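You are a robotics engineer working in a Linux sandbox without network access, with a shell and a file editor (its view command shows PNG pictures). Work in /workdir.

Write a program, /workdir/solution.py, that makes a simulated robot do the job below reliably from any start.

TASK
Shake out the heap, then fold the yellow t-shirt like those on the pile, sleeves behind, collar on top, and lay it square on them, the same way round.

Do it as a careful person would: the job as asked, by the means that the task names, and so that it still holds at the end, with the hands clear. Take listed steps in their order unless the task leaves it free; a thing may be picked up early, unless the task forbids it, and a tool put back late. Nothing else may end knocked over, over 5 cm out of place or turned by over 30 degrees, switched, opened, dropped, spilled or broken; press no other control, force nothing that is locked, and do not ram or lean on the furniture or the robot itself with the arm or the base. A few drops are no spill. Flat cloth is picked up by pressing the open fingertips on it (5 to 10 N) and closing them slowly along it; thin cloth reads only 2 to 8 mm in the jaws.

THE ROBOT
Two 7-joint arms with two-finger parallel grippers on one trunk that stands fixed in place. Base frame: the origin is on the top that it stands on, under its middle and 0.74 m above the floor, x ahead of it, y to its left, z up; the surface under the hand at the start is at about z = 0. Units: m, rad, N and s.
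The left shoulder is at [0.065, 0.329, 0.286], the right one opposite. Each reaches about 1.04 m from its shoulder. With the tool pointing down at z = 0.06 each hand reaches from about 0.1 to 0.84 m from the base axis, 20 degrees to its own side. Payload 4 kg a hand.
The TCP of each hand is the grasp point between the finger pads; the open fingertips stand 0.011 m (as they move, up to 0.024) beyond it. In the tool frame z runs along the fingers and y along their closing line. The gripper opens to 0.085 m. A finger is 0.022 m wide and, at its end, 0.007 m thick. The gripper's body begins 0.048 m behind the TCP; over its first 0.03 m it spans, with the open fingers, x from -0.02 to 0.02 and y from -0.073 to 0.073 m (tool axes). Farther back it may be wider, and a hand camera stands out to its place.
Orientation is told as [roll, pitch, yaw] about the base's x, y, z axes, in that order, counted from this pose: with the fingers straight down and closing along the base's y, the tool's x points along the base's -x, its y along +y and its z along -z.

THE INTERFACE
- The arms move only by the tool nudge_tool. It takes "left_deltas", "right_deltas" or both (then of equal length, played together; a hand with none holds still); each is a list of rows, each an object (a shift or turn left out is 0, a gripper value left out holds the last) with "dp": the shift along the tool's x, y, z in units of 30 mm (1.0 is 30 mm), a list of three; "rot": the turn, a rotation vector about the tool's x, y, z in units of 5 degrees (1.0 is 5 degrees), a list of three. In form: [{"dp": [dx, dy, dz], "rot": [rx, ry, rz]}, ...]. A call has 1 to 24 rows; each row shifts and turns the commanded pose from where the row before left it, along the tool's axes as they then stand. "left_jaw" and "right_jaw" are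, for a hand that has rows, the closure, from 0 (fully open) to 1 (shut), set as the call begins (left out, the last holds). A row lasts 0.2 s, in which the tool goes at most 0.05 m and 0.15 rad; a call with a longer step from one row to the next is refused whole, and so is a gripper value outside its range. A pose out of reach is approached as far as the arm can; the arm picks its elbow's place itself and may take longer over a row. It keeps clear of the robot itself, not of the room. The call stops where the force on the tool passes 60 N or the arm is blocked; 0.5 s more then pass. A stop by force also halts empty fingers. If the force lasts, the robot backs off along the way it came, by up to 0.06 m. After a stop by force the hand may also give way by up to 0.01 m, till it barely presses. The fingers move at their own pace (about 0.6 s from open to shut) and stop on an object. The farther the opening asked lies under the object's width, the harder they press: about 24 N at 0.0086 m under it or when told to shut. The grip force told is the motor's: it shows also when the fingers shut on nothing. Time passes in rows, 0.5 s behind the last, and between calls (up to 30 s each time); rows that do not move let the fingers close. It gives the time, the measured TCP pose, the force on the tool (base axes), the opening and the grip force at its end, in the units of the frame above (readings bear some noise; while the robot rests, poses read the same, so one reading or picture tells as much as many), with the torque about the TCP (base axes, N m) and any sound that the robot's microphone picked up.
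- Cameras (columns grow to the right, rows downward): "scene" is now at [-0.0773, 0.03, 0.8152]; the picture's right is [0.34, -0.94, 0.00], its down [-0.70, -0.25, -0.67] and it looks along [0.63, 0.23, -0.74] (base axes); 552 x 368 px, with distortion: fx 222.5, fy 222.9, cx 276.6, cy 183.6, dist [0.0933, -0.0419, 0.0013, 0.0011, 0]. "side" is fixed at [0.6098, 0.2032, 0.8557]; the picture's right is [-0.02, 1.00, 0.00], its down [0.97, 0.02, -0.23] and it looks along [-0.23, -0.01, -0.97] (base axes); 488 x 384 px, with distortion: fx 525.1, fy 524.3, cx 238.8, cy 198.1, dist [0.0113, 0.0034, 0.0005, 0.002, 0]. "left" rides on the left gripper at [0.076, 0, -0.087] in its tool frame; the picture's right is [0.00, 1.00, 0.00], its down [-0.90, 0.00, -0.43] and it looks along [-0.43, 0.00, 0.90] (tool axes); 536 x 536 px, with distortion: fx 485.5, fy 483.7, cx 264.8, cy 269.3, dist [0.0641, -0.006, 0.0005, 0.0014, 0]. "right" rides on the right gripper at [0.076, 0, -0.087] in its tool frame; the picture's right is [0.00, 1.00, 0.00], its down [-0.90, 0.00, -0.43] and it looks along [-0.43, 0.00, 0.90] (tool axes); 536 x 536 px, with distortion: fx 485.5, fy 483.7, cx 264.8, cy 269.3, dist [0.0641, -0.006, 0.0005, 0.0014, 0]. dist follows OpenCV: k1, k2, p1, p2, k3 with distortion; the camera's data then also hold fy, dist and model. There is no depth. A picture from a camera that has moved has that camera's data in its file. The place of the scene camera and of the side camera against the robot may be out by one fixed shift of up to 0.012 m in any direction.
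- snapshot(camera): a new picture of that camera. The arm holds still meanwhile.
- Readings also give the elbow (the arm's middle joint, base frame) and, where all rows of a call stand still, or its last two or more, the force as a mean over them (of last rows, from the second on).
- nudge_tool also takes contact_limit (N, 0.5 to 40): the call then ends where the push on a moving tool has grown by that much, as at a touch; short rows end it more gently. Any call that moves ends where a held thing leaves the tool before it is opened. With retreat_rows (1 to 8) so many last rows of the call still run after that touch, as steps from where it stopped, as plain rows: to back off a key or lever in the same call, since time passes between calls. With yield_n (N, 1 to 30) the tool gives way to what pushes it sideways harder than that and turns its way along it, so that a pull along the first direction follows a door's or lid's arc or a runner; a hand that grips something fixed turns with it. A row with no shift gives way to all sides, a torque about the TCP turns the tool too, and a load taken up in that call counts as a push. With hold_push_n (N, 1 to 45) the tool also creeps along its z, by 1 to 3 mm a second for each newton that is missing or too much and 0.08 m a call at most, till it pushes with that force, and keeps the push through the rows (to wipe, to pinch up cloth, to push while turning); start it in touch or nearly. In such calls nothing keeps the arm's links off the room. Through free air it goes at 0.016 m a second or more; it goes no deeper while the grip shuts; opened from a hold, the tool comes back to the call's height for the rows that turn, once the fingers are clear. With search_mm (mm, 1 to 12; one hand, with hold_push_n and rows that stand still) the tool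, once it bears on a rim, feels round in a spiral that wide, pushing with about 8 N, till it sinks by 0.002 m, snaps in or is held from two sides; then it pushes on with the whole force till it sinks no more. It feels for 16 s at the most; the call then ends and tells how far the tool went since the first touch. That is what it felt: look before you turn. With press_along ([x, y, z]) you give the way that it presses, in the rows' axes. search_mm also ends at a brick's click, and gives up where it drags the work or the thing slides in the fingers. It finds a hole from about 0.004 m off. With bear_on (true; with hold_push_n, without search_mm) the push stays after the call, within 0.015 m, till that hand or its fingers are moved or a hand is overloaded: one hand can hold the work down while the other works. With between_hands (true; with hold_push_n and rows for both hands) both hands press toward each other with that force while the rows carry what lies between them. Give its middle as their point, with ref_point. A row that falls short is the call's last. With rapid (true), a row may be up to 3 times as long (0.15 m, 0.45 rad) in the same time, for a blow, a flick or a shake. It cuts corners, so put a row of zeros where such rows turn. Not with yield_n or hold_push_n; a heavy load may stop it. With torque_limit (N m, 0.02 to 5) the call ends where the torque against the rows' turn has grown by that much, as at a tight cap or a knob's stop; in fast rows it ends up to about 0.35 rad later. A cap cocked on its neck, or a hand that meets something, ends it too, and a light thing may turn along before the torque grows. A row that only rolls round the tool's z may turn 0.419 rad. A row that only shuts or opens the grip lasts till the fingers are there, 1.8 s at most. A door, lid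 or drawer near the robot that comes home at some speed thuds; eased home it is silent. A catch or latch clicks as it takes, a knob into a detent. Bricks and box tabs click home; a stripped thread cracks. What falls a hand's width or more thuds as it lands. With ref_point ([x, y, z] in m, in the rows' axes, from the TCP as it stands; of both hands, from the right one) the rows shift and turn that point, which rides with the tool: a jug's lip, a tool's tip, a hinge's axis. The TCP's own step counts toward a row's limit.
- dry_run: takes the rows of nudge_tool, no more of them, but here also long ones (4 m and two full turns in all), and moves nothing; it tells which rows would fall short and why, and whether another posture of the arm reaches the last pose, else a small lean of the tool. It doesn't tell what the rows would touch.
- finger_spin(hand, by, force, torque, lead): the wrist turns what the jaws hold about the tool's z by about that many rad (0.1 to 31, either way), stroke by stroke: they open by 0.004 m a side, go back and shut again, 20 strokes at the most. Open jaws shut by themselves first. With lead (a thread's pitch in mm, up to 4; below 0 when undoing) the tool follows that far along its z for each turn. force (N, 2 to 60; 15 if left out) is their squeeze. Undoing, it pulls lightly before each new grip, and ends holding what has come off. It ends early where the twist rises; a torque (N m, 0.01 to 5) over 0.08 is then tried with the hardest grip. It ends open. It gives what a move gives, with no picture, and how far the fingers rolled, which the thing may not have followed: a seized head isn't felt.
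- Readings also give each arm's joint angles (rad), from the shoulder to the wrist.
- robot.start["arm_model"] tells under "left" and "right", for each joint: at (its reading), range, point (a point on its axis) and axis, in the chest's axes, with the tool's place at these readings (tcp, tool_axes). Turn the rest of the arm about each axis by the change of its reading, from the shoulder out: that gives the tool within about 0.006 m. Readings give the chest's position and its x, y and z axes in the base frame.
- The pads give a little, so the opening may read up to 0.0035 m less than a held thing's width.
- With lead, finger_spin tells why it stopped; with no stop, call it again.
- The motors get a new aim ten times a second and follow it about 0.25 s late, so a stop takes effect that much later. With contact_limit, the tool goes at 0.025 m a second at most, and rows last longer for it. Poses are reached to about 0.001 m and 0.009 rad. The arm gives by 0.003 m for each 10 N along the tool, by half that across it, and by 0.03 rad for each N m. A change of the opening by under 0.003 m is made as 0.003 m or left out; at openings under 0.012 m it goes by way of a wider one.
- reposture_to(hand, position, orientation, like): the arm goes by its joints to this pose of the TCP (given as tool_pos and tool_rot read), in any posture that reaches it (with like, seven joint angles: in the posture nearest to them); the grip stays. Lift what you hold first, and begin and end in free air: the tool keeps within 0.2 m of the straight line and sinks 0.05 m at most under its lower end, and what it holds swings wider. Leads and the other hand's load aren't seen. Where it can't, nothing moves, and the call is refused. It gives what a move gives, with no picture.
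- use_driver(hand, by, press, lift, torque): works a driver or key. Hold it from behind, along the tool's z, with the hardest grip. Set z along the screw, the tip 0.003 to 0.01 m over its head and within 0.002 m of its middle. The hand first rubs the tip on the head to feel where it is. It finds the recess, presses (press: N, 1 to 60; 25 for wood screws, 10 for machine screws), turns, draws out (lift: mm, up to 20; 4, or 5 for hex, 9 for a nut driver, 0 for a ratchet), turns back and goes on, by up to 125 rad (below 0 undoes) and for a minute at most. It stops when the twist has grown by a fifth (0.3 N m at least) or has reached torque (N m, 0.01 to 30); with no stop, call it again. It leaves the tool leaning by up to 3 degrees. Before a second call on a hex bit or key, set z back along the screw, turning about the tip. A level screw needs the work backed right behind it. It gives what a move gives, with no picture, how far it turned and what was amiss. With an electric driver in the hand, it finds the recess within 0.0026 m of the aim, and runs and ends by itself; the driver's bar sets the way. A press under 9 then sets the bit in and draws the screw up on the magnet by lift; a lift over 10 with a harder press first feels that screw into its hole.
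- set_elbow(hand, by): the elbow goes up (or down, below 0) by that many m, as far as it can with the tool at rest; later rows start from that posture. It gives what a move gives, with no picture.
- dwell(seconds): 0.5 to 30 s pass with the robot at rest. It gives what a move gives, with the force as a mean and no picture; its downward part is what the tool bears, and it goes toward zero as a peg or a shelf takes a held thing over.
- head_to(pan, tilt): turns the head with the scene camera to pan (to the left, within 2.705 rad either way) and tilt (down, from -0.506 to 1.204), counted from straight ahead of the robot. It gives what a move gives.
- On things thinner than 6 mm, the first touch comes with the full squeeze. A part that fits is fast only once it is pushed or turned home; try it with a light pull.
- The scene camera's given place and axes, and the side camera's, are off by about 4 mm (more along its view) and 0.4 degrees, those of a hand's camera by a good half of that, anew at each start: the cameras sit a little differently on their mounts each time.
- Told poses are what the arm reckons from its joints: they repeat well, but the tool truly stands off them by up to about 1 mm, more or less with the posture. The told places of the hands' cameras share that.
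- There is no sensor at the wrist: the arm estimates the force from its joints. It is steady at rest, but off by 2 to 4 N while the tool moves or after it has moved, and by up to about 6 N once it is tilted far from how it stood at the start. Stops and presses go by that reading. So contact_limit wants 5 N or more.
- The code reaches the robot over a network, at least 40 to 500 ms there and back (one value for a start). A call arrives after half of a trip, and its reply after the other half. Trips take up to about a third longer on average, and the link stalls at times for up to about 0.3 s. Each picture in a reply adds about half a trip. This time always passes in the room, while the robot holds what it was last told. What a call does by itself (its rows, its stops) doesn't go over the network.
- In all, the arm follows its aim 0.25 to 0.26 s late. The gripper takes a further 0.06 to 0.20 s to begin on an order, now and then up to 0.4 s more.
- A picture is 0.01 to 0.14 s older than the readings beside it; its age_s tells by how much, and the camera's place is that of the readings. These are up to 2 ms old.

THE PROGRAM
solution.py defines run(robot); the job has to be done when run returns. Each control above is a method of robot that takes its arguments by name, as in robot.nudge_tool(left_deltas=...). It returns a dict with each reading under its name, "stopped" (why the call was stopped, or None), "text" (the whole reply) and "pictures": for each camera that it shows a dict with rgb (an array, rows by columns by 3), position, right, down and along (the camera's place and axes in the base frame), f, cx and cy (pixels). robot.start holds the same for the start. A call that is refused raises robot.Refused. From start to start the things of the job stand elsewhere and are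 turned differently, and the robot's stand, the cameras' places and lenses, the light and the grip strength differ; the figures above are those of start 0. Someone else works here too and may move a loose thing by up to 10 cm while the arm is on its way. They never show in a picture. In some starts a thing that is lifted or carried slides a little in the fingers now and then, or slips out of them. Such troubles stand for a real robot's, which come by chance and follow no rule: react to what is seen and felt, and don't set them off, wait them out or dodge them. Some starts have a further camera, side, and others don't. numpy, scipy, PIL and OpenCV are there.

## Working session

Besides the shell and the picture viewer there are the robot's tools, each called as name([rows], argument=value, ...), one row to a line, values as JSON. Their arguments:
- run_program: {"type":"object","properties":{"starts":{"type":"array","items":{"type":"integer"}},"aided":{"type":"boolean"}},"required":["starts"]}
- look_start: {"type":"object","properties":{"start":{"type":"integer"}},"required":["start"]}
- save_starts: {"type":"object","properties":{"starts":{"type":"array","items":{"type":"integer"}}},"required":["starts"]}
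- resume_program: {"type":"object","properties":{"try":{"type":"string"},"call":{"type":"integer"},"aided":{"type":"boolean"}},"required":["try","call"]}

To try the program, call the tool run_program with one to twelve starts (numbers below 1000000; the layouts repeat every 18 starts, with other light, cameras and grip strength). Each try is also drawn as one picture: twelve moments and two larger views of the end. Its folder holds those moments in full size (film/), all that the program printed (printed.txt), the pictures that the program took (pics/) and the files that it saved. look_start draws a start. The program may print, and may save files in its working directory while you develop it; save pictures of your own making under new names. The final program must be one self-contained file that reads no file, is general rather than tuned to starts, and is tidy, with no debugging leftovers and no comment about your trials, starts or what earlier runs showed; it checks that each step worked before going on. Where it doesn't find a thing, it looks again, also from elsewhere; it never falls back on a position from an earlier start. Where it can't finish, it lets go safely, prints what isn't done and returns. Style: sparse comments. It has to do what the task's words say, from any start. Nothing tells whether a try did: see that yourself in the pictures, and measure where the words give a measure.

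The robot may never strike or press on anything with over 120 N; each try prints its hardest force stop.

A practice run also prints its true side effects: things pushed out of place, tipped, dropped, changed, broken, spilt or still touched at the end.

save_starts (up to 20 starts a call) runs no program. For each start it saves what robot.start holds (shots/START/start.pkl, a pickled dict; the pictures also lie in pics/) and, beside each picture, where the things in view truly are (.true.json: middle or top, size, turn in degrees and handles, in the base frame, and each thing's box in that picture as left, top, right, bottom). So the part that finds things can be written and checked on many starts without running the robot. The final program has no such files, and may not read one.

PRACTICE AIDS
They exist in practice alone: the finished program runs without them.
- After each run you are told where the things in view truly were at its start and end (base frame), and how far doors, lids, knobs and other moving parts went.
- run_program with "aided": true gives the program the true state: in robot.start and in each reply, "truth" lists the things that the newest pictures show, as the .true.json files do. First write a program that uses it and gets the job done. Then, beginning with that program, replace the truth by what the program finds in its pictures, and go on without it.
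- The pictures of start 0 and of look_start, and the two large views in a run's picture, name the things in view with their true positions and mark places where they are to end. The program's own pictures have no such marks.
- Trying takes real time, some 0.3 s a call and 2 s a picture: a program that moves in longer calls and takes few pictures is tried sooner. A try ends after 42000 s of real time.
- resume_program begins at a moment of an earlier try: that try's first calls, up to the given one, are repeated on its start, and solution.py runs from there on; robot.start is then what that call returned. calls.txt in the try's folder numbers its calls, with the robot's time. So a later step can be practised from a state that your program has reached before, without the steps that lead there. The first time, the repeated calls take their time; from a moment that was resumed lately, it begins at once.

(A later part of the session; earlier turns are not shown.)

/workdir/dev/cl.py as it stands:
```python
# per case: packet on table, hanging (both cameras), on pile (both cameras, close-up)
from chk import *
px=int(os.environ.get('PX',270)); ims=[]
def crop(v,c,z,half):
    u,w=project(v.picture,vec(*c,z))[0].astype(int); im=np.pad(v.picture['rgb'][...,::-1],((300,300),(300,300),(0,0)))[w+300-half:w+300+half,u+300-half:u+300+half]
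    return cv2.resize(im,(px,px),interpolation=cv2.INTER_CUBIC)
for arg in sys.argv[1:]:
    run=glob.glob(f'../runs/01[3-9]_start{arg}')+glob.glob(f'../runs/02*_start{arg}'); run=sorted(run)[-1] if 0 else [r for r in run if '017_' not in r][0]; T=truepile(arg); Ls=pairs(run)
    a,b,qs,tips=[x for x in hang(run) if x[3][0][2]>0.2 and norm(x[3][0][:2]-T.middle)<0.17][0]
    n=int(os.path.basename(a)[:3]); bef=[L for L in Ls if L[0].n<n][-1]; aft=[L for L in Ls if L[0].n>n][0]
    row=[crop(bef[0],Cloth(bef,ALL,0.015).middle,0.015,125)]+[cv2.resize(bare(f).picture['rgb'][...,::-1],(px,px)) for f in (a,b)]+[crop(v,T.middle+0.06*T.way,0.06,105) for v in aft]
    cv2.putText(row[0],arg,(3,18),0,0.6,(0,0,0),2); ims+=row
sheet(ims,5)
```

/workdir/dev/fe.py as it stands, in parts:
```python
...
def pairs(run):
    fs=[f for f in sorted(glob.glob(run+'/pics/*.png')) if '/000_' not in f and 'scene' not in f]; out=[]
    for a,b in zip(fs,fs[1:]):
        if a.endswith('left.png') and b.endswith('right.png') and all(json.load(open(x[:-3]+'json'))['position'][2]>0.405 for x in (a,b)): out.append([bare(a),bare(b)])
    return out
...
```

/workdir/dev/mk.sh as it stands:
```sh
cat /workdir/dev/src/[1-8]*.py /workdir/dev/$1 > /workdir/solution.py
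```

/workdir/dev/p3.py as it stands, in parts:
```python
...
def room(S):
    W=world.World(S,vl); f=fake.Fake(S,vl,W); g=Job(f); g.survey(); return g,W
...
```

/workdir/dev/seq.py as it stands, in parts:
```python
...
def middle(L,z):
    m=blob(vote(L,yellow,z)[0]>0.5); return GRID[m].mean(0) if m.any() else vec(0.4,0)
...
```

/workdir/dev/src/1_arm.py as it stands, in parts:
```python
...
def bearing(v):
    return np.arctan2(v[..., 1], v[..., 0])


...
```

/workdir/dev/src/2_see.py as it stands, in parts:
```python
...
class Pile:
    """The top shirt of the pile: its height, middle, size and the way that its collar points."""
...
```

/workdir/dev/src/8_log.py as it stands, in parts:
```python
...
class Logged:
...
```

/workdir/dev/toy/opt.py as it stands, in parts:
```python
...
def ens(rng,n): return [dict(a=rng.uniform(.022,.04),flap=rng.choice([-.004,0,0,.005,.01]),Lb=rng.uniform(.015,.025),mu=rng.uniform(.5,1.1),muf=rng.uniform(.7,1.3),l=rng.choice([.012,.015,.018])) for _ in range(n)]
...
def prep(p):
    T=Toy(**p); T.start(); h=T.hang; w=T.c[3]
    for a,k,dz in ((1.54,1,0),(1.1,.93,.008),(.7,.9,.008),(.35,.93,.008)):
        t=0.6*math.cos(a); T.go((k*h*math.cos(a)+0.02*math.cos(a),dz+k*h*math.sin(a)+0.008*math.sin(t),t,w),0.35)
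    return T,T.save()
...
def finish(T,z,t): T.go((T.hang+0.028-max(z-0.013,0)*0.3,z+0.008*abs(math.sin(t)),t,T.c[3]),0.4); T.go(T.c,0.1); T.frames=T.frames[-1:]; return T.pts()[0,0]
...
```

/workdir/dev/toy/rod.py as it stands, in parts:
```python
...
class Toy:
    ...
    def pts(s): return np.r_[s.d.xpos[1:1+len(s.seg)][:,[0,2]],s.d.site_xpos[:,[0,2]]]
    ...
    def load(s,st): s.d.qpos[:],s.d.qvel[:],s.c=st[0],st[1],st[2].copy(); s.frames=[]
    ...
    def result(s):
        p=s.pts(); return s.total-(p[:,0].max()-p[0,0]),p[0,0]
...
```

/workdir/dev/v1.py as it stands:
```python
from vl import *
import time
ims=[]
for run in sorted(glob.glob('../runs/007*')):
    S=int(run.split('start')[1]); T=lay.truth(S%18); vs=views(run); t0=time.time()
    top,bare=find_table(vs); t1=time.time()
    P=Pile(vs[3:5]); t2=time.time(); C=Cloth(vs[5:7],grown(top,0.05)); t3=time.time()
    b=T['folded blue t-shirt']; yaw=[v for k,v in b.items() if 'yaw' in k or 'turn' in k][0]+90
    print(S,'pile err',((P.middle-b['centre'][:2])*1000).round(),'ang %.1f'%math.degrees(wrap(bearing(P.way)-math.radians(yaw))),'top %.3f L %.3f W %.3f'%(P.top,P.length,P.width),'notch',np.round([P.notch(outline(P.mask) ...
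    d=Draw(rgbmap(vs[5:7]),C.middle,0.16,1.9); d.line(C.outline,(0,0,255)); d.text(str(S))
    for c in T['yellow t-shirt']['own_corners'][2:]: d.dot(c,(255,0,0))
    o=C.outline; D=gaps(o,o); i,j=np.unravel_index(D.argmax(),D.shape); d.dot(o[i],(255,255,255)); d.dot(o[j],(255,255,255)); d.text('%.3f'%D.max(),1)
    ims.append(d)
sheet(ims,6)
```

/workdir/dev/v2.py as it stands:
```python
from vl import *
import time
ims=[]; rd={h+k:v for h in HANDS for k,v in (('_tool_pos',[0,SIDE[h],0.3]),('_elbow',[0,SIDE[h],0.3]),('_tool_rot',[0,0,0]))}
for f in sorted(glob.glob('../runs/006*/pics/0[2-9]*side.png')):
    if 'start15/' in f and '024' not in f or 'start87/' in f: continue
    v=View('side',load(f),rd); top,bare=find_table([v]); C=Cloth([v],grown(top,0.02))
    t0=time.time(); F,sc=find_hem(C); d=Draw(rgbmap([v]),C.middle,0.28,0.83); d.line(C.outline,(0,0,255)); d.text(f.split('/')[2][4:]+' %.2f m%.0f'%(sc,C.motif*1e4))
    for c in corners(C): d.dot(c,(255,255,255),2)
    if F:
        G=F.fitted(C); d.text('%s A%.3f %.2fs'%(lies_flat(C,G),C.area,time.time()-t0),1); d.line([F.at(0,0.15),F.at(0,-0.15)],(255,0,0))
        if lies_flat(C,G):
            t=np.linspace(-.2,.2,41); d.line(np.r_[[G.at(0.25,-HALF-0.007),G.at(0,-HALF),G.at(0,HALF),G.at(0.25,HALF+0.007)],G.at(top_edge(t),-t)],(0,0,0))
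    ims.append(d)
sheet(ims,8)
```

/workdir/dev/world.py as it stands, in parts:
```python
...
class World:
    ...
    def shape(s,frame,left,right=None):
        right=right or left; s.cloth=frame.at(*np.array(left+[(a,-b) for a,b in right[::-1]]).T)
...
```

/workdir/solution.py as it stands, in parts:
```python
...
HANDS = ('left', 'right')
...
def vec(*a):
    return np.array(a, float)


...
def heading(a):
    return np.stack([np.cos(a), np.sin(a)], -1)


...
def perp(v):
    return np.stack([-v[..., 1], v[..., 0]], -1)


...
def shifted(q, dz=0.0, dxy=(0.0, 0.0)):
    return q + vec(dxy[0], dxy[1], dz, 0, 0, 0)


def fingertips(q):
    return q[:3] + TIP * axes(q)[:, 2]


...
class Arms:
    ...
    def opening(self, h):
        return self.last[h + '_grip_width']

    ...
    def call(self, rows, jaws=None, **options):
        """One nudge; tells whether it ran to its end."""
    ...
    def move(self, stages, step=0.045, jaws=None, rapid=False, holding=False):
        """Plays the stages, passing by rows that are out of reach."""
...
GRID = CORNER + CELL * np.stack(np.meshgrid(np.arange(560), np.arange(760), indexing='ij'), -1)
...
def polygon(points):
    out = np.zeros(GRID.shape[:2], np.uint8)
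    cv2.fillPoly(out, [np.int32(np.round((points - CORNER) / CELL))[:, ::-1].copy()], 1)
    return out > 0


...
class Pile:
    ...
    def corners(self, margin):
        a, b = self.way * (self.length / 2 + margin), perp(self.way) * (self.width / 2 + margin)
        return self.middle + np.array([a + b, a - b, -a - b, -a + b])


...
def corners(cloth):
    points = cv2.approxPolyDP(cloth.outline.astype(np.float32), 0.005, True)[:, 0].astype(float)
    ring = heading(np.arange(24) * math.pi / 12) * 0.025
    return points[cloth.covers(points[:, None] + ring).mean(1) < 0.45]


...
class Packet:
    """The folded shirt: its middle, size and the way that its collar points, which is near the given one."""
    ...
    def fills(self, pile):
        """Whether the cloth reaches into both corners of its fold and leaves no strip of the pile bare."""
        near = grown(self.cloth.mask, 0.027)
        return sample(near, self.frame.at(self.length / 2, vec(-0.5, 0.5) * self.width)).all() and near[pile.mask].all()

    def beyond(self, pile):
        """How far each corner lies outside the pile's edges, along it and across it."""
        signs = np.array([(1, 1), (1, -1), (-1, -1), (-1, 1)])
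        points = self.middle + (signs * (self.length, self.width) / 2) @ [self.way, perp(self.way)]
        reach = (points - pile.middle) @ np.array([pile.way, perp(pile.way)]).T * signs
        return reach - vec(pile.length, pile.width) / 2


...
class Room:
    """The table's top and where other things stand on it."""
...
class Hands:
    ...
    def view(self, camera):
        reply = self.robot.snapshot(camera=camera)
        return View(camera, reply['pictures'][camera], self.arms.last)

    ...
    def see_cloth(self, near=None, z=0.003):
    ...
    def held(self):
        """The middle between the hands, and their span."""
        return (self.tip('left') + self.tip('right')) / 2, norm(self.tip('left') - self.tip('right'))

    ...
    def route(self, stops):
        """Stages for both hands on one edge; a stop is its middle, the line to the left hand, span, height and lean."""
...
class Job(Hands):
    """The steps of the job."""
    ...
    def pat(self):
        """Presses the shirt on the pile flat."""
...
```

```bash
cd /workdir/dev; cat toy/rod.py toy/v1.py toy/v2.py toy/cmp.py; nproc
```

```text
# my own 2-D toy: a strip held in a loop between two fingers, laid down and released
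import mujoco, numpy as np, math, itertools
class Toy:
    def __init__(s,a=0.035,flap=0.0,Lb=0.018,mu=0.8,muf=1.0,l=0.012,r=0.002,hang=0.155):
        s.a,s.hang,s.r,s.flap=a,hang,r,flap; w=0.06/0.22; B=w*9.81*Lb**3
        n1=round((hang+a)/l); n2=max(1,round((a+flap)/l)); s.seg=[(hang+a)/n1]*n1+[2*r+0.0004]+[(a+flap)/n2]*n2; s.n1=n1
        xml='';
        for i,d in enumerate(s.seg):
            k=B/l*(2 if i in(n1,n1+1) else 1)
            j='<joint type="slide" axis="1 0 0"/><joint type="slide" axis="0 0 1"/><joint axis="0 1 0"/>' if i==0 else f'<joint axis="0 1 0" stiffness="{k}" damping="{k*0.03+2e-6}" armature="2e-8"/>'
            xml+=f'<body pos="{s.seg[i-1] if i else 0} 0 0">{j}<geom type="capsule" fromto="0 0 0 {d} 0 0" size="{r}" mass="{w*d}" friction="{mu}"/>'
        xml+='<site name="e" pos="%f 0 0"/>'%s.seg[-1]+'</body>'*len(s.seg)
        fing=lambda k:f'<body gravcomp="1"><joint name="f{k}" type="slide" axis="{k} 0 0" armature="1"/><geom type="box" pos="{k*0.0035} 0 0.035" size="0.0035 0.011 0.035" mass="0.01" friction="{muf}" priority="1" contype="2" conaffinity="0"/></body>'
        s.m=mujoco.MjModel.from_xml_string(f'''<mujoco><option timestep="0.001" integrator="implicitfast" cone="elliptic" impratio="5" viscosity="0.01"/>
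<default><geom solref="0.004 1" contype="1" conaffinity="3"/></default><worldbody><geom type="plane" size="1 1 1" friction="{mu}" conaffinity="1"/>{xml}
<body gravcomp="1"><inertial pos="0 0 0" mass="1" diaginertia=".01 .01 .01"/><joint name="x" type="slide" axis="1 0 0"/><joint name="z" type="slide" axis="0 0 1"/><joint name="t" axis="0 1 0"/>{fing(-1)}{fing(1)}</body></worldbody>
<actuator><position joint="x" kp="10000" kv="200"/><position joint="z" kp="5000" kv="150"/><position joint="t" kp="100" kv="2"/><position joint="f-1" kp="5000" kv="140"/><position joint="f1" kp="5000" kv="140"/></actuator></mujoco>''')
        s.d=mujoco.MjData(s.m); s.total=hang+2*a+flap+2*r
    def start(s):
        d=s.d; z=s.hang+0.03; d.qpos[:]=0; d.qpos[:3]=-s.r-0.0002,z-s.hang,-math.pi/2; d.qpos[2+s.n1]=d.qpos[3+s.n1]=math.pi/2
        s.c=np.array([0,z,0,4*s.r-0.002]); d.qpos[-5:]=0,z,0,2*s.r+0.0002,2*s.r+0.0002; s.go(s.c,0.3); s.frames=[]
    def go(s,c,T):
        c=np.array(c,float); n=int(T/0.01)
        for i in range(n):
            u=s.c+(c-s.c)*(i+1)/n; s.d.ctrl[:]=u[0],u[1],u[2],u[3]/2,u[3]/2; mujoco.mj_step(s.m,s.d,10)
        s.c=c
        if hasattr(s,'frames'): s.frames.append((s.pts(),s.d.qpos[-5:].copy()))
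    def pts(s): return np.r_[s.d.xpos[1:1+len(s.seg)][:,[0,2]],s.d.site_xpos[:,[0,2]]]
    def lay(s,lean=0.6,z=0.013,fwd=0.028,last=None):
        h=s.hang; w=s.c[3]; up=lambda t:0.008*abs(math.sin(t))
        for a,k,dz in ((1.54,1,0),(1.1,.93,.008),(.7,.9,.008),(.35,.91,.008)):
            t=lean*math.cos(a); s.go((k*h*math.cos(a),dz+k*h*math.sin(a)+up(t),t,w),0.5)
        t=lean if last is None else last; s.go((h+fwd,z+up(t),t,w),0.5); s.go(s.c,0.3)
    def save(s): return s.d.qpos.copy(),s.d.qvel.copy(),s.c.copy()
    def load(s,st): s.d.qpos[:],s.d.qvel[:],s.c=st[0],st[1],st[2].copy(); s.frames=[]
    def release(s,gap=0.04,shift=0.002,sweep=(0.018,0.013),lift=0.002,up=0.01):
        x,z,t,w=s.c; dip=lift+gap/2*abs(math.sin(t))
        s.go((x+shift,z+dip,t,gap),0.6); s.go((x+shift+sweep[0],z+dip+sweep[1],t,gap),max(0.4,sweep[0]/0.1)); s.go((x+shift+sweep[0]+up,z+dip+sweep[1]+0.055,t,gap),0.4); s.go(s.c,0.3)
    def pat(s,x):
        s.go((x,0.08,0,0.05),0.2); s.go((x,0.008,0,0.05),0.6); s.go((x,0.08,0,0.05),0.4); s.go(s.c,0.2)
    def result(s):
        p=s.pts(); return s.total-(p[:,0].max()-p[0,0]),p[0,0]
def draw(rows,fn):
    import cv2
    W,H=230,130; im=np.full((H*len(rows),W*max(len(f) for _,f in rows),3),255,np.uint8)
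    for i,(name,fr) in enumerate(rows):
        for j,(p,q) in enumerate(fr):
            P=lambda a:np.int32(np.c_[j*W+(a[:,0]-0.09)*1200,i*H+H-10-a[:,1]*1200]); pp=p[p[:,0]>0.09] if (p[:,0]>0.09).sum()>1 else p
            cv2.line(im,(j*W,i*H+H-10),(j*W+W-10,i*H+H-10),(200,150,100)); cv2.polylines(im,[P(pp)],False,(0,150,220),3)
            R=np.array([[math.cos(q[2]),-math.sin(q[2])],[math.sin(q[2]),math.cos(q[2])]])
            for k,o in((-1,q[3]),(1,q[4])): cv2.polylines(im,[P(np.array([(k*o,0),(k*(o+.007),0),(k*(o+.007),.04),(k*o,.04)])@R+q[:2])],True,(0,0,0))
        cv2.putText(im,name,(2,i*H+14),0,0.45,(0,0,200))
    cv2.imwrite(fn,im)
if __name__=='__main__':
    import time; t0=time.time(); rows=[]
    for Lb in (0.012,0.016,0.02,0.025,0.03):
      for mu in (0.5,1.0):
        out=[]
        for a in (0.02,0.025,0.03,0.035,0.045):
            T=Toy(a=a,Lb=Lb,mu=mu); T.start(); T.lay(); T.frames=T.frames[-1:]; T.release(); r1=T.result(); T.pat(T.total-0.05); r=T.result(); out.append('%3.0f/%3.0f(%+3.0f)'%(r1[0]*1e3,r[0]*1e3,r[1]*1e3))
            if a==0.035 and mu==1: rows.append((f'Lb {Lb}',T.frames[:4]+T.frames[-3:-2]+T.frames[-1:]))
        print(Lb,mu,*out)
    draw(rows,'../v/a.png'); print(time.time()-t0)
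V=[({},'{}')]
for gap in (0.025,0.04,0.06,0.08):
    for sw in ('(0.018,0.013)','(0.04,0.0)','(0.06,0.0)'):
        V.append(({},f'dict(gap={gap},sweep={sw})'))
V+=[({},'dict(gap=0.04,sweep=(0.04,0.03))'),({},'dict(gap=0.025,sweep=(0.04,0.03))'),({},'dict(gap=0.06,shift=0.03,sweep=(0.01,0.01))')]
for lay in (dict(last=0.2),dict(last=0.0),dict(last=0.9),dict(z=0.025),dict(z=0.025,last=0.2)):
    V+=[(lay,'{}'),(lay,'dict(gap=0.04,shift=0.015,sweep=(0.03,0.0))'),(lay,'dict(gap=0.07,shift=0.03,sweep=(0.01,0.01))'),(lay,'dict(gap=0.025,sweep=(0.06,0.0))')]
V=[({},'{}')]
for lay in ({},dict(z=0.025,fwd=0.026),dict(z=0.04,fwd=0.022),dict(z=0.025,fwd=0.026,last=0.9),dict(z=0.04,fwd=0.022,last=0.9),dict(z=0.025,fwd=0.026,last=0.25),dict(z=0.04,fwd=0.022,last=0.25)):
    V+=[(lay,'dict(gap=0.04,sweep=(0.04,0.03))'),(lay,'dict(gap=0.03,lift=0.015,shift=0.015,sweep=(0.03,0.02))'),(lay,'dict(gap=0.05,lift=0.02,shift=0.03,sweep=(0.02,0.01))'),(lay,'dict(gap=0.07,lift=0.005,shift=0.04,sweep=(0.01,0.01))')]
from rod import *
from multiprocessing import Pool
import sys
rng=np.random.default_rng(1)
ENS=[dict(a=rng.uniform(.022,.042),flap=rng.choice([-.004,0,0,.005,.012]),Lb=rng.uniform(.014,.024),mu=rng.uniform(.4,1.1),muf=rng.uniform(.7,1.3),l=rng.choice([.011,.014,.018])) for _ in range(int(sys.argv[2]) if len(sys.argv)>2 else 40)]
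exec(open(sys.argv[1]).read())
def one(p):
    T=Toy(**p); out=[]; cache={}
    for lay,rel in V:
        key=str(lay)
        if key not in cache: T.d=mujoco.MjData(T.m); T.start(); T.lay(**lay); cache[key]=T.save(),T.pts()[0,0]
        T.load(cache[key][0]); g=2*p['a']
        rel(T,g) if callable(rel) else T.release(**eval(rel))
        r=T.result(); out.append((r[0],r[1]-cache[key][1],r[1]))
    return out
if __name__=='__main__':
    R=np.array(Pool(2).map(one,ENS))
    for i,(lay,rel) in enumerate(V):
        print('fail %2.0f%% short %4.1f drag %4.1f/%4.1f fold %4.1f'%((R[:,i,0]>0.012).mean()*100,R[:,i,0].mean()*1e3,R[:,i,1].mean()*1e3,R[:,i,1].max()*1e3,R[:,i,2].mean()*1e3),''.join('x' if v>0.012 else '.' for v in R[:,i,0]),lay,rel if not callable(rel) else rel.__name__)
2
```

```bash
cd /workdir/dev; python3 - <<'E'
from fe import *
for run,n in (('019_start394',109),('019_start380',999),('018_start362',999)):
    Ls=pairs('../runs/'+run)
    for x in Ls:
        if x[0].n<n and x[0].picture['position'][2]<0.55:
            try:
                P=Pile(x); print(run,x[0].n,P.middle.round(4),round(math.degrees(bearing(P.way)),1),round(P.top,4),round(P.length,3),round(P.width,3))
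            except Exception as e: pass
E
python3 cl.py 394 380 362
```

```text
019_start380 117 [ 0.2938 -0.019 ] -113.8 0.0483 0.22 0.18
019_start380 350 [ 0.2983 -0.0277] -116.7 0.0482 0.219 0.179
018_start362 119 [ 0.2945 -0.0184] -112.7 0.0424 0.225 0.186
```

View /workdir/dev/v/a.png

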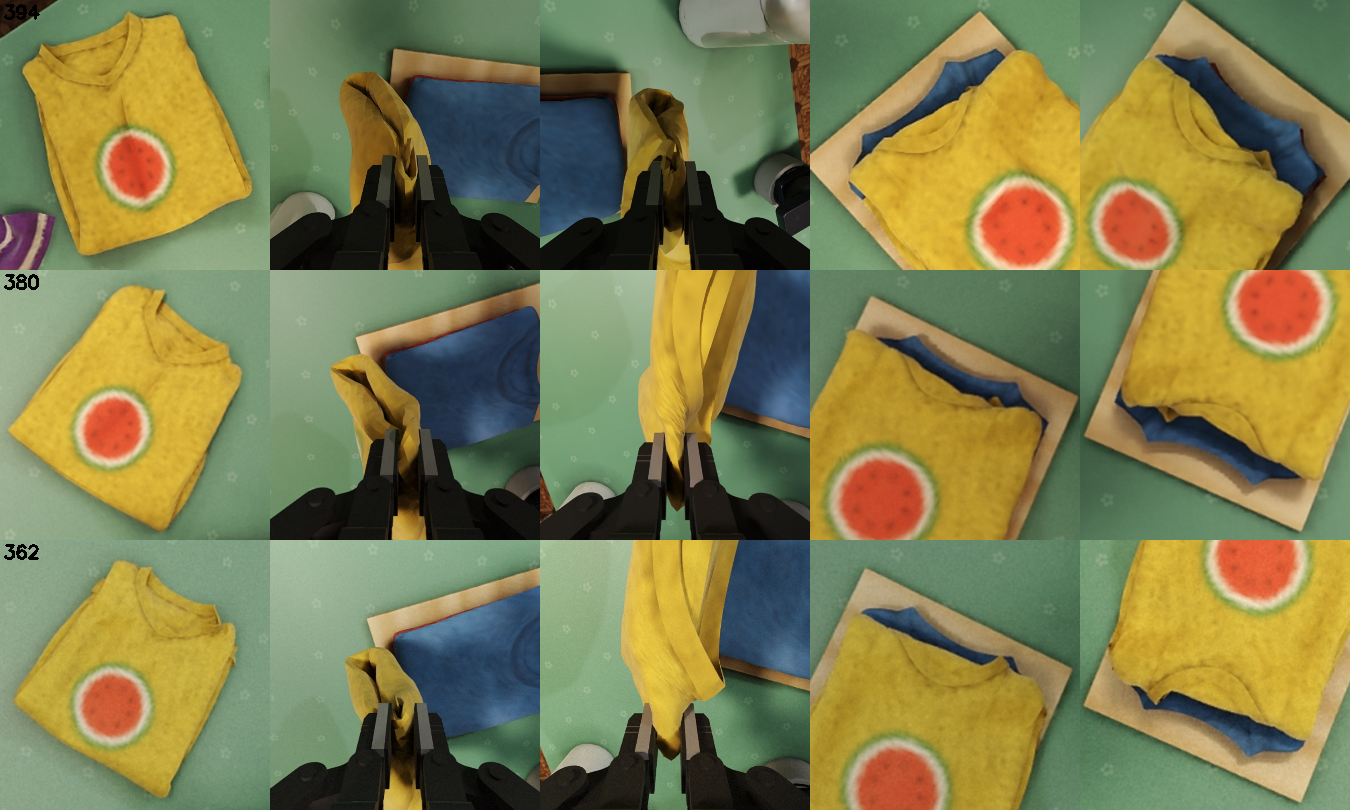

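```bash
cd /workdir/dev; ls ../runs/019_start394/pics | tr '\n' ' ' | cut -c1-1500; python3 - <<'E'
from fe import *
Ls=pairs('../runs/019_start394')
for x in Ls:
    if x[0].picture['position'][2]<0.55:
        try:
            P=Pile(x); print(x[0].n,P.middle.round(4),round(math.degrees(bearing(P.way)),1),round(P.top,4),round(P.length,3),round(P.width,3))
        except Exception as e: pass
E
```

```text
000_left.json 000_left.png 000_right.json 000_right.png 000_scene.json 000_scene.png 000_side.json 000_side.png 002_left.json 002_left.png 004_right.json 004_right.png 005_scene.json 005_scene.png 007_left.json 007_left.png 009_right.json 009_right.png 012_left.json 012_left.png 013_right.json 013_right.png 030_left.json 030_left.png 031_right.json 031_right.png 035_left.json 035_left.png 036_right.json 036_right.png 050_left.json 050_left.png 051_right.json 051_right.png 054_left.json 054_left.png 064_left.json 064_left.png 065_right.json 065_right.png 067_left.json 067_left.png 077_left.json 077_left.png 078_right.json 078_right.png 080_left.json 080_left.png 089_left.json 089_left.png 090_right.json 090_right.png 092_left.json 092_left.png 101_left.json 101_left.png 102_right.json 102_right.png 104_left.json 104_left.png 105_right.json 105_right.png 115_left.json 115_left.png 116_right.json 116_right.png 120_left.json 120_left.png 121_right.json 121_right.png 124_left.json 124_left.png 125_right.json 125_right.png 131_left.json 131_left.png 132_right.json 132_right.png 136_left.json 136_left.png 137_right.json 137_right.png 149_left.json 149_left.png 150_right.json 150_right.png 154_left.json 154_left.png 155_right.json 155_right.png 156_scene.json 156_scene.png 159_left.json 159_left.png 160_right.json 160_right.png 164_left.json 164_left.png 165_right.json 165_right.png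 177_left.json 177_left.png 178_right.json 178_right.png 180_left.json 180_left.png 181_right.json 181_
115 [ 0.3594 -0.2368] -18.4 0.0567 0.214 0.183
```

```bash
cd /workdir/dev/toy; cat opt.py ev.py show.py
```

```text
from rod import *
from multiprocessing import Pool
import sys,time,pickle
def ens(rng,n): return [dict(a=rng.uniform(.022,.04),flap=rng.choice([-.004,0,0,.005,.01]),Lb=rng.uniform(.015,.025),mu=rng.uniform(.5,1.1),muf=rng.uniform(.7,1.3),l=rng.choice([.012,.015,.018])) for _ in range(n)]
def stage(T,gap,path):
    """jaws open at their own pace, 0.1 s before the arm follows its rows of 0.2 s"""
    c0=T.c.copy(); pts=np.array([c0[:3]]+[np.array(p) for p in path]); ts=0.1+0.2*np.arange(len(pts))
    for t in np.arange(0.01,ts[-1]+0.2,0.01):
        u=[np.interp(t,ts,pts[:,k]) for k in range(3)]; w=min(gap,c0[3]+0.14*t) if gap>c0[3] else c0[3]
        T.d.ctrl[:]=*u,w/2,w/2; mujoco.mj_step(T.m,T.d,10)
    T.c=np.r_[pts[-1],w]; T.frames.append((T.pts(),T.d.qpos[-5:].copy()))
def prep(p):
    T=Toy(**p); T.start(); h=T.hang; w=T.c[3]
    for a,k,dz in ((1.54,1,0),(1.1,.93,.008),(.7,.9,.008),(.35,.93,.008)):
        t=0.6*math.cos(a); T.go((k*h*math.cos(a)+0.02*math.cos(a),dz+k*h*math.sin(a)+0.008*math.sin(t),t,w),0.35)
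    return T,T.save()
def line(a,b,n): return list(np.linspace(a,b,n+1)[1:])
def finish(T,z,t): T.go((T.hang+0.028-max(z-0.013,0)*0.3,z+0.008*abs(math.sin(t)),t,T.c[3]),0.4); T.go(T.c,0.1); T.frames=T.frames[-1:]; return T.pts()[0,0]
def base(T,x=None):
    x0=finish(T,0.013,0.6); c=T.c[:3]; dip=0.0133
    stage(T,0.04,[c+(d,dip*k+dz,0) for k,d,dz in ((.4,0,0),(.8,0,0),(1,.002,0),(1,.009,.0065),(1,.018,.013))]+line(c+(.018,dip+.013,0),c+(.028,dip+.068,0),2)); return x0
def cand(T,x):
    z,t,g1,dx1,dz1,dt1,g2,dx2,dz2=x; x0=finish(T,z,t); c=T.c[:3]; a=c+(dx1,dz1,dt1); b=a+(dx2,dz2,0)
    stage(T,g1,line(c,a,2)); stage(T,max(g1,g2),line(a,b,2)+line(b,b+(.01,.055,0),2)); return x0
def score(args):
    p,X=args; T,st=prep(p); out=[]
    for x in X:
        T.load(st); x0=(base if x is None else cand)(T,x); T.go(T.c,0.15); r=T.result(); out.append((r[0],r[1]-x0))
    return out
LO=np.array([.006,-.6,.016,-.01,-.01,-.5,.02,-.01,-.01]); HI=np.array([.05,.85,.08,.06,.05,.5,.085,.06,.04])
def cost(R): return (np.clip(R[...,0]-0.005,0,0.02)/0.02+np.clip(np.abs(R[...,1])-0.004,0,0.04)/0.02).mean(0)
if __name__=='__main__':
    rng=np.random.default_rng(int(sys.argv[1])); P=Pool(2); t0=time.time()
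    X=LO+(HI-LO)*rng.random((70,9)); n=10
    while time.time()-t0<float(sys.argv[2]):
        R=np.array(P.map(score,[(p,[None]+list(X)) for p in ens(rng,n)])); c=cost(R); o=np.argsort(c[1:])
        print('base %.2f median %.2f'%(c[0],np.median(c[1:])),'best',c[1:][o[:4]].round(2),X[o[0]].round(3),flush=True)
        E=X[o[:10]]; kids=[np.clip(E[rng.integers(10)]+0.5*(E[rng.integers(10)]-E[rng.integers(10)])*rng.random(9)+(HI-LO)*0.05*rng.normal(size=9),LO,HI) for _ in range(20)]
        X=np.r_[E,kids]; n=16
    np.set_printoptions(suppress=True,linewidth=150); print(E.round(3)); pickle.dump(E,open(f'E{sys.argv[1]}.pkl','wb'))
from opt import *
X=[None]
for z,t in ((0.013,0.6),(0.025,0.6),(0.013,0.3),(0.025,0.3),(0.035,0.3),(0.013,0.0),(0.025,0.0),(0.035,0.0),(0.025,-0.3),(0.04,-0.3),(0.047,-0.57)):
    for g,dx,dz in ((0.045,0.04,0.035),(0.065,0.05,0.04)):
        X.append([z,t,g,dx,dz,0,g,0.015,0.012])
if __name__=='__main__':
    R=np.array(Pool(2).map(score,[(p,X) for p in ens(np.random.default_rng(7),70)]))
    for i,x in enumerate(X): print('fail %2.0f%% short %4.1f drag %4.1f/%4.1f'%((R[:,i,0]>0.012).mean()*100,R[:,i,0].mean()*1e3,R[:,i,1].mean()*1e3,R[:,i,1].max()*1e3),''.join('X' if v>0.04 else 'x' if v>0.012 else '.' for v in R[:,i,0]),x and x[:5])
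import sys; sys.argv=['x','v0.py','40']+sys.argv[1:]
open('v0.py','w').write('V=[]')
from cmp import *
rows=[]
for i,p in enumerate(ENS):
    T=Toy(**p); T.start(); T.lay(); T.frames=T.frames[-1:]; T.release(); r=T.result()
    if r[0]>0.012: print(i,{k:round(float(v),3) for k,v in p.items()},np.round(r,3)); rows.append((str(i),T.frames[:3]+[(T.frames[-1][0],T.frames[-1][1]*[1,1,1,1,1]+[9,0,0,0,0])]))
rows=[(a[0]+' '+b[0],a[1][:2]+a[1][3:]+b[1][:2]+b[1][3:]) for a,b in zip(rows[::2],rows[1::2])]
draw(rows,'../v/a.png')
```

```bash
cd /workdir/dev; cat > x7.py <<'E'


def run(robot):
    robot=Logged(robot); job=Job(robot); arms=job.arms
    job.room=Room.__new__(Room); job.room.top=np.ones(GRID.shape[:2],bool); job.room.things=~job.room.top
    P=job.pile=Pile.__new__(Pile); x,y,a,P.top,P.length,P.width={394:(0.3594,-0.2368,-18.4,0.0567,0.214,0.183),380:(0.2938,-0.019,-113.8,0.0483,0.22,0.18),362:(0.2945,-0.0184,-112.7,0.0424,0.225,0.186)}[CASE]
    P.middle,P.way=vec(x,y),heading(math.radians(a)); P.mask=polygon(P.corners(0))
    job.yaws={h:arms.aim[h][3] for h in HANDS}; way=P.way; job.line=perp(way)
    fold,span=job.held(); hang=np.mean([fingertips(arms.aim[h])[2] for h in HANDS])-P.top-0.035; level=P.top
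    print('hang %.3f span %.3f'%(hang,span),'openings',[arms.opening(h) for h in HANDS],V)
    def snaps():
        for h in HANDS: job.view(h)
    stops = [(fold + way * k * hang * math.cos(a), level + z + k * hang * math.sin(a), 0.6*math.cos(a))
             for a, k, z in ((1.54, 1, 0), (1.1, 0.93, 0.008), (0.7, 0.9, 0.008), (0.35, 0.91, 0.008))]
    stops.append((fold + way * (hang + V['fwd']), level + V['z'], V['lean']))
    arms.move(job.route([(m, perp(way), span, z, -k * way) for m, z, k in stops]), 0.03)
    snaps()
    aims=dict(arms.aim)
    for gap,path in V['calls']:
        arms.call([{h:shifted(aims[h],dz,way*d) for h in HANDS} for d,dz in path],{h:gap for h in HANDS})
        snaps()
    job.yaws={}; job.pat()
    job.cloth=None; job.see_cloth(P.middle,P.top+0.015); K=Packet(job.cloth,way)
    print('packet',K.middle.round(4),'%.1f size %.3f %.3f'%(math.degrees(bearing(K.way)),K.length,K.width),(K.beyond(P)*1000).round().astype(int).tolist(),K.fills(P))
E
cat > var.sh <<'E'
sh /workdir/dev/mk.sh x7.py; printf 'CASE=%s\nV=%s\n' "$1" "$2" >> /workdir/solution.py; python3 -m py_compile /workdir/solution.py
E
sh var.sh 394 "dict(z=0.025,fwd=0.004,lean=0.6,calls=[(0.02,[(0,0.002)]),(0.065,[(0.025,0.022),(0.05,0.042),(0.058,0.048),(0.065,0.054),(0.07,0.08)])])"
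cd toy; cat > lag.py <<'E'
import opt
from opt import *
def st(T,gap,path,lag):
    c0=T.c.copy(); pts=np.array([c0[:3]]+[np.array(p) for p in path]); ts=0.2*np.arange(len(pts))
    for t in np.arange(0.01,max(ts[-1],lag+abs(gap-c0[3])/0.14)+0.25,0.01):
        u=[np.interp(t,ts,pts[:,k]) for k in range(3)]; w=min(gap,c0[3]+0.14*max(t-lag,0))
        T.d.ctrl[:]=*u,w/2,w/2; mujoco.mj_step(T.m,T.d,10)
    T.c=np.r_[pts[-1],w]
FAST=[(.025,.022),(.05,.042),(.058,.048),(.065,.054),(.07,.08)]
SLOW=[(.008,.008),(.016,.016),(.03,.028),(.045,.04),(.06,.05),(.07,.08)]
X=[(0.013,0.6,[(0.04,[(0,.005),(0,.011),(.002,.013),(.009,.02),(.018,.026),(.023,.053),(.028,.08)])])]
for z,t in ((.025,.6),(.025,.3),(.04,.3),(.04,0),(.045,-.3)):
    X+=[(z,t,[(.065,[(0,0)]+FAST)]),(z,t,[(.015,[(0,.002)]),(.065,FAST)]),(z,t,[(.025,[(0,.002)]),(.065,FAST)]),(z,t,[(.02,[(0,.002)]),(.08,SLOW)]),(z,t,[(.02,[(0,.002)]),(.03,FAST)]),(z,t,[(.045,[(0,.002)]),(.045,FAST)])]
def sc(a):
    p,lag=a; T,s0=prep(p); out=[]
    for z,t,calls in X:
        T.load(s0); x0=finish(T,z,t); c=T.c[:3].copy()
        for g,path in calls: st(T,g,[c+(d,dz,0) for d,dz in path],lag)
        r=T.result(); out.append((r[0],r[1]-x0))
    return out
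if __name__=='__main__':
    rng=np.random.default_rng(7); E=ens(rng,70); R=np.array(Pool(2).map(sc,[(p,rng.uniform(.06,.2)+(0.3 if i%10==0 else 0)) for i,p in enumerate(E)]))
    for i,x in enumerate(X): print('fail %2.0f%% short %4.1f drag %4.1f/%4.1f'%((R[:,i,0]>0.012).mean()*100,R[:,i,0].mean()*1e3,R[:,i,1].mean()*1e3,R[:,i,1].max()*1e3),''.join('X' if v>0.04 else 'x' if v>0.012 else '.' for v in R[:,i,0]),x[:2],[(g,len(p)) for g,p in x[2]])
E
nohup python3 lag.py > lag.txt 2>&1 &
sleep 5; cat lag.txt
```

```text
(no output)
```

resume_program(try="019_start394", call=109)

```text
start 394: the program ran to its end; ended at 263 s after 19 calls; force stops 0; side effects: none; picture: runs/020_start394/film.png
truly, at the start (base frame, m): yellow t-shirt middle [0.616, -0.087, 0.032], its own corners (two of the hem, then the upper outer ends) [[0.537, -0.095, 0.001], [0.609, -0.084, 0.001], [0.669, -0.183, 0.001], [0.557, -0.012, 0.001]], the middle of its top edge [0.7, -0.106, 0.005], 20% lying open; folded blue t-shirt middle [0.362, -0.233, 0.041], turned -109.0 degrees; folded red t-shirt middle [0.361, -0.238, 0.02], turned -110.0 degrees; washing board middle [0.362, -0.235, 0.005], turned -109.0 degrees; purple towel middle [0.598, 0.273, 0.016], its own corners [[0.53, 0.147, 0.001], [0.693, 0.169, 0.012], [0.653, 0.376, 0.001], [0.509, 0.378, 0.001]], 29% lying open
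truly, at the end (base frame, m): yellow t-shirt middle [0.349, -0.226, 0.065], its own corners (two of the hem, then the upper outer ends) [[0.427, -0.202, 0.066], [0.372, -0.301, 0.069], [0.362, -0.245, 0.056], [0.388, -0.167, 0.068]], the middle of its top edge [0.425, -0.246, 0.058], 28% lying open; folded blue t-shirt middle [0.362, -0.233, 0.041], turned -109.0 degrees
truly, parts that move: noodle machine crank turns from 0 (shut) to 360 (open) degrees: 0 at the start, 0 to 0 on the way, 0 at the end
hang 0.145 span 0.146 openings [0.0091, 0.0091] {'z': 0.025, 'fwd': 0.004, 'lean': 0.6, 'calls': [(0.02, [(0, 0.002)]), (0.065, [(0.025, 0.022), (0.05, 0.042), (0.058, 0.048), (0.065, 0.054), (0.07, 0.08)])]}
packet [ 0.3498 -0.2326] -18.4 size 0.209 0.199 [[-13, 9], [-13, 7], [8, 7], [8, 9]] False
```

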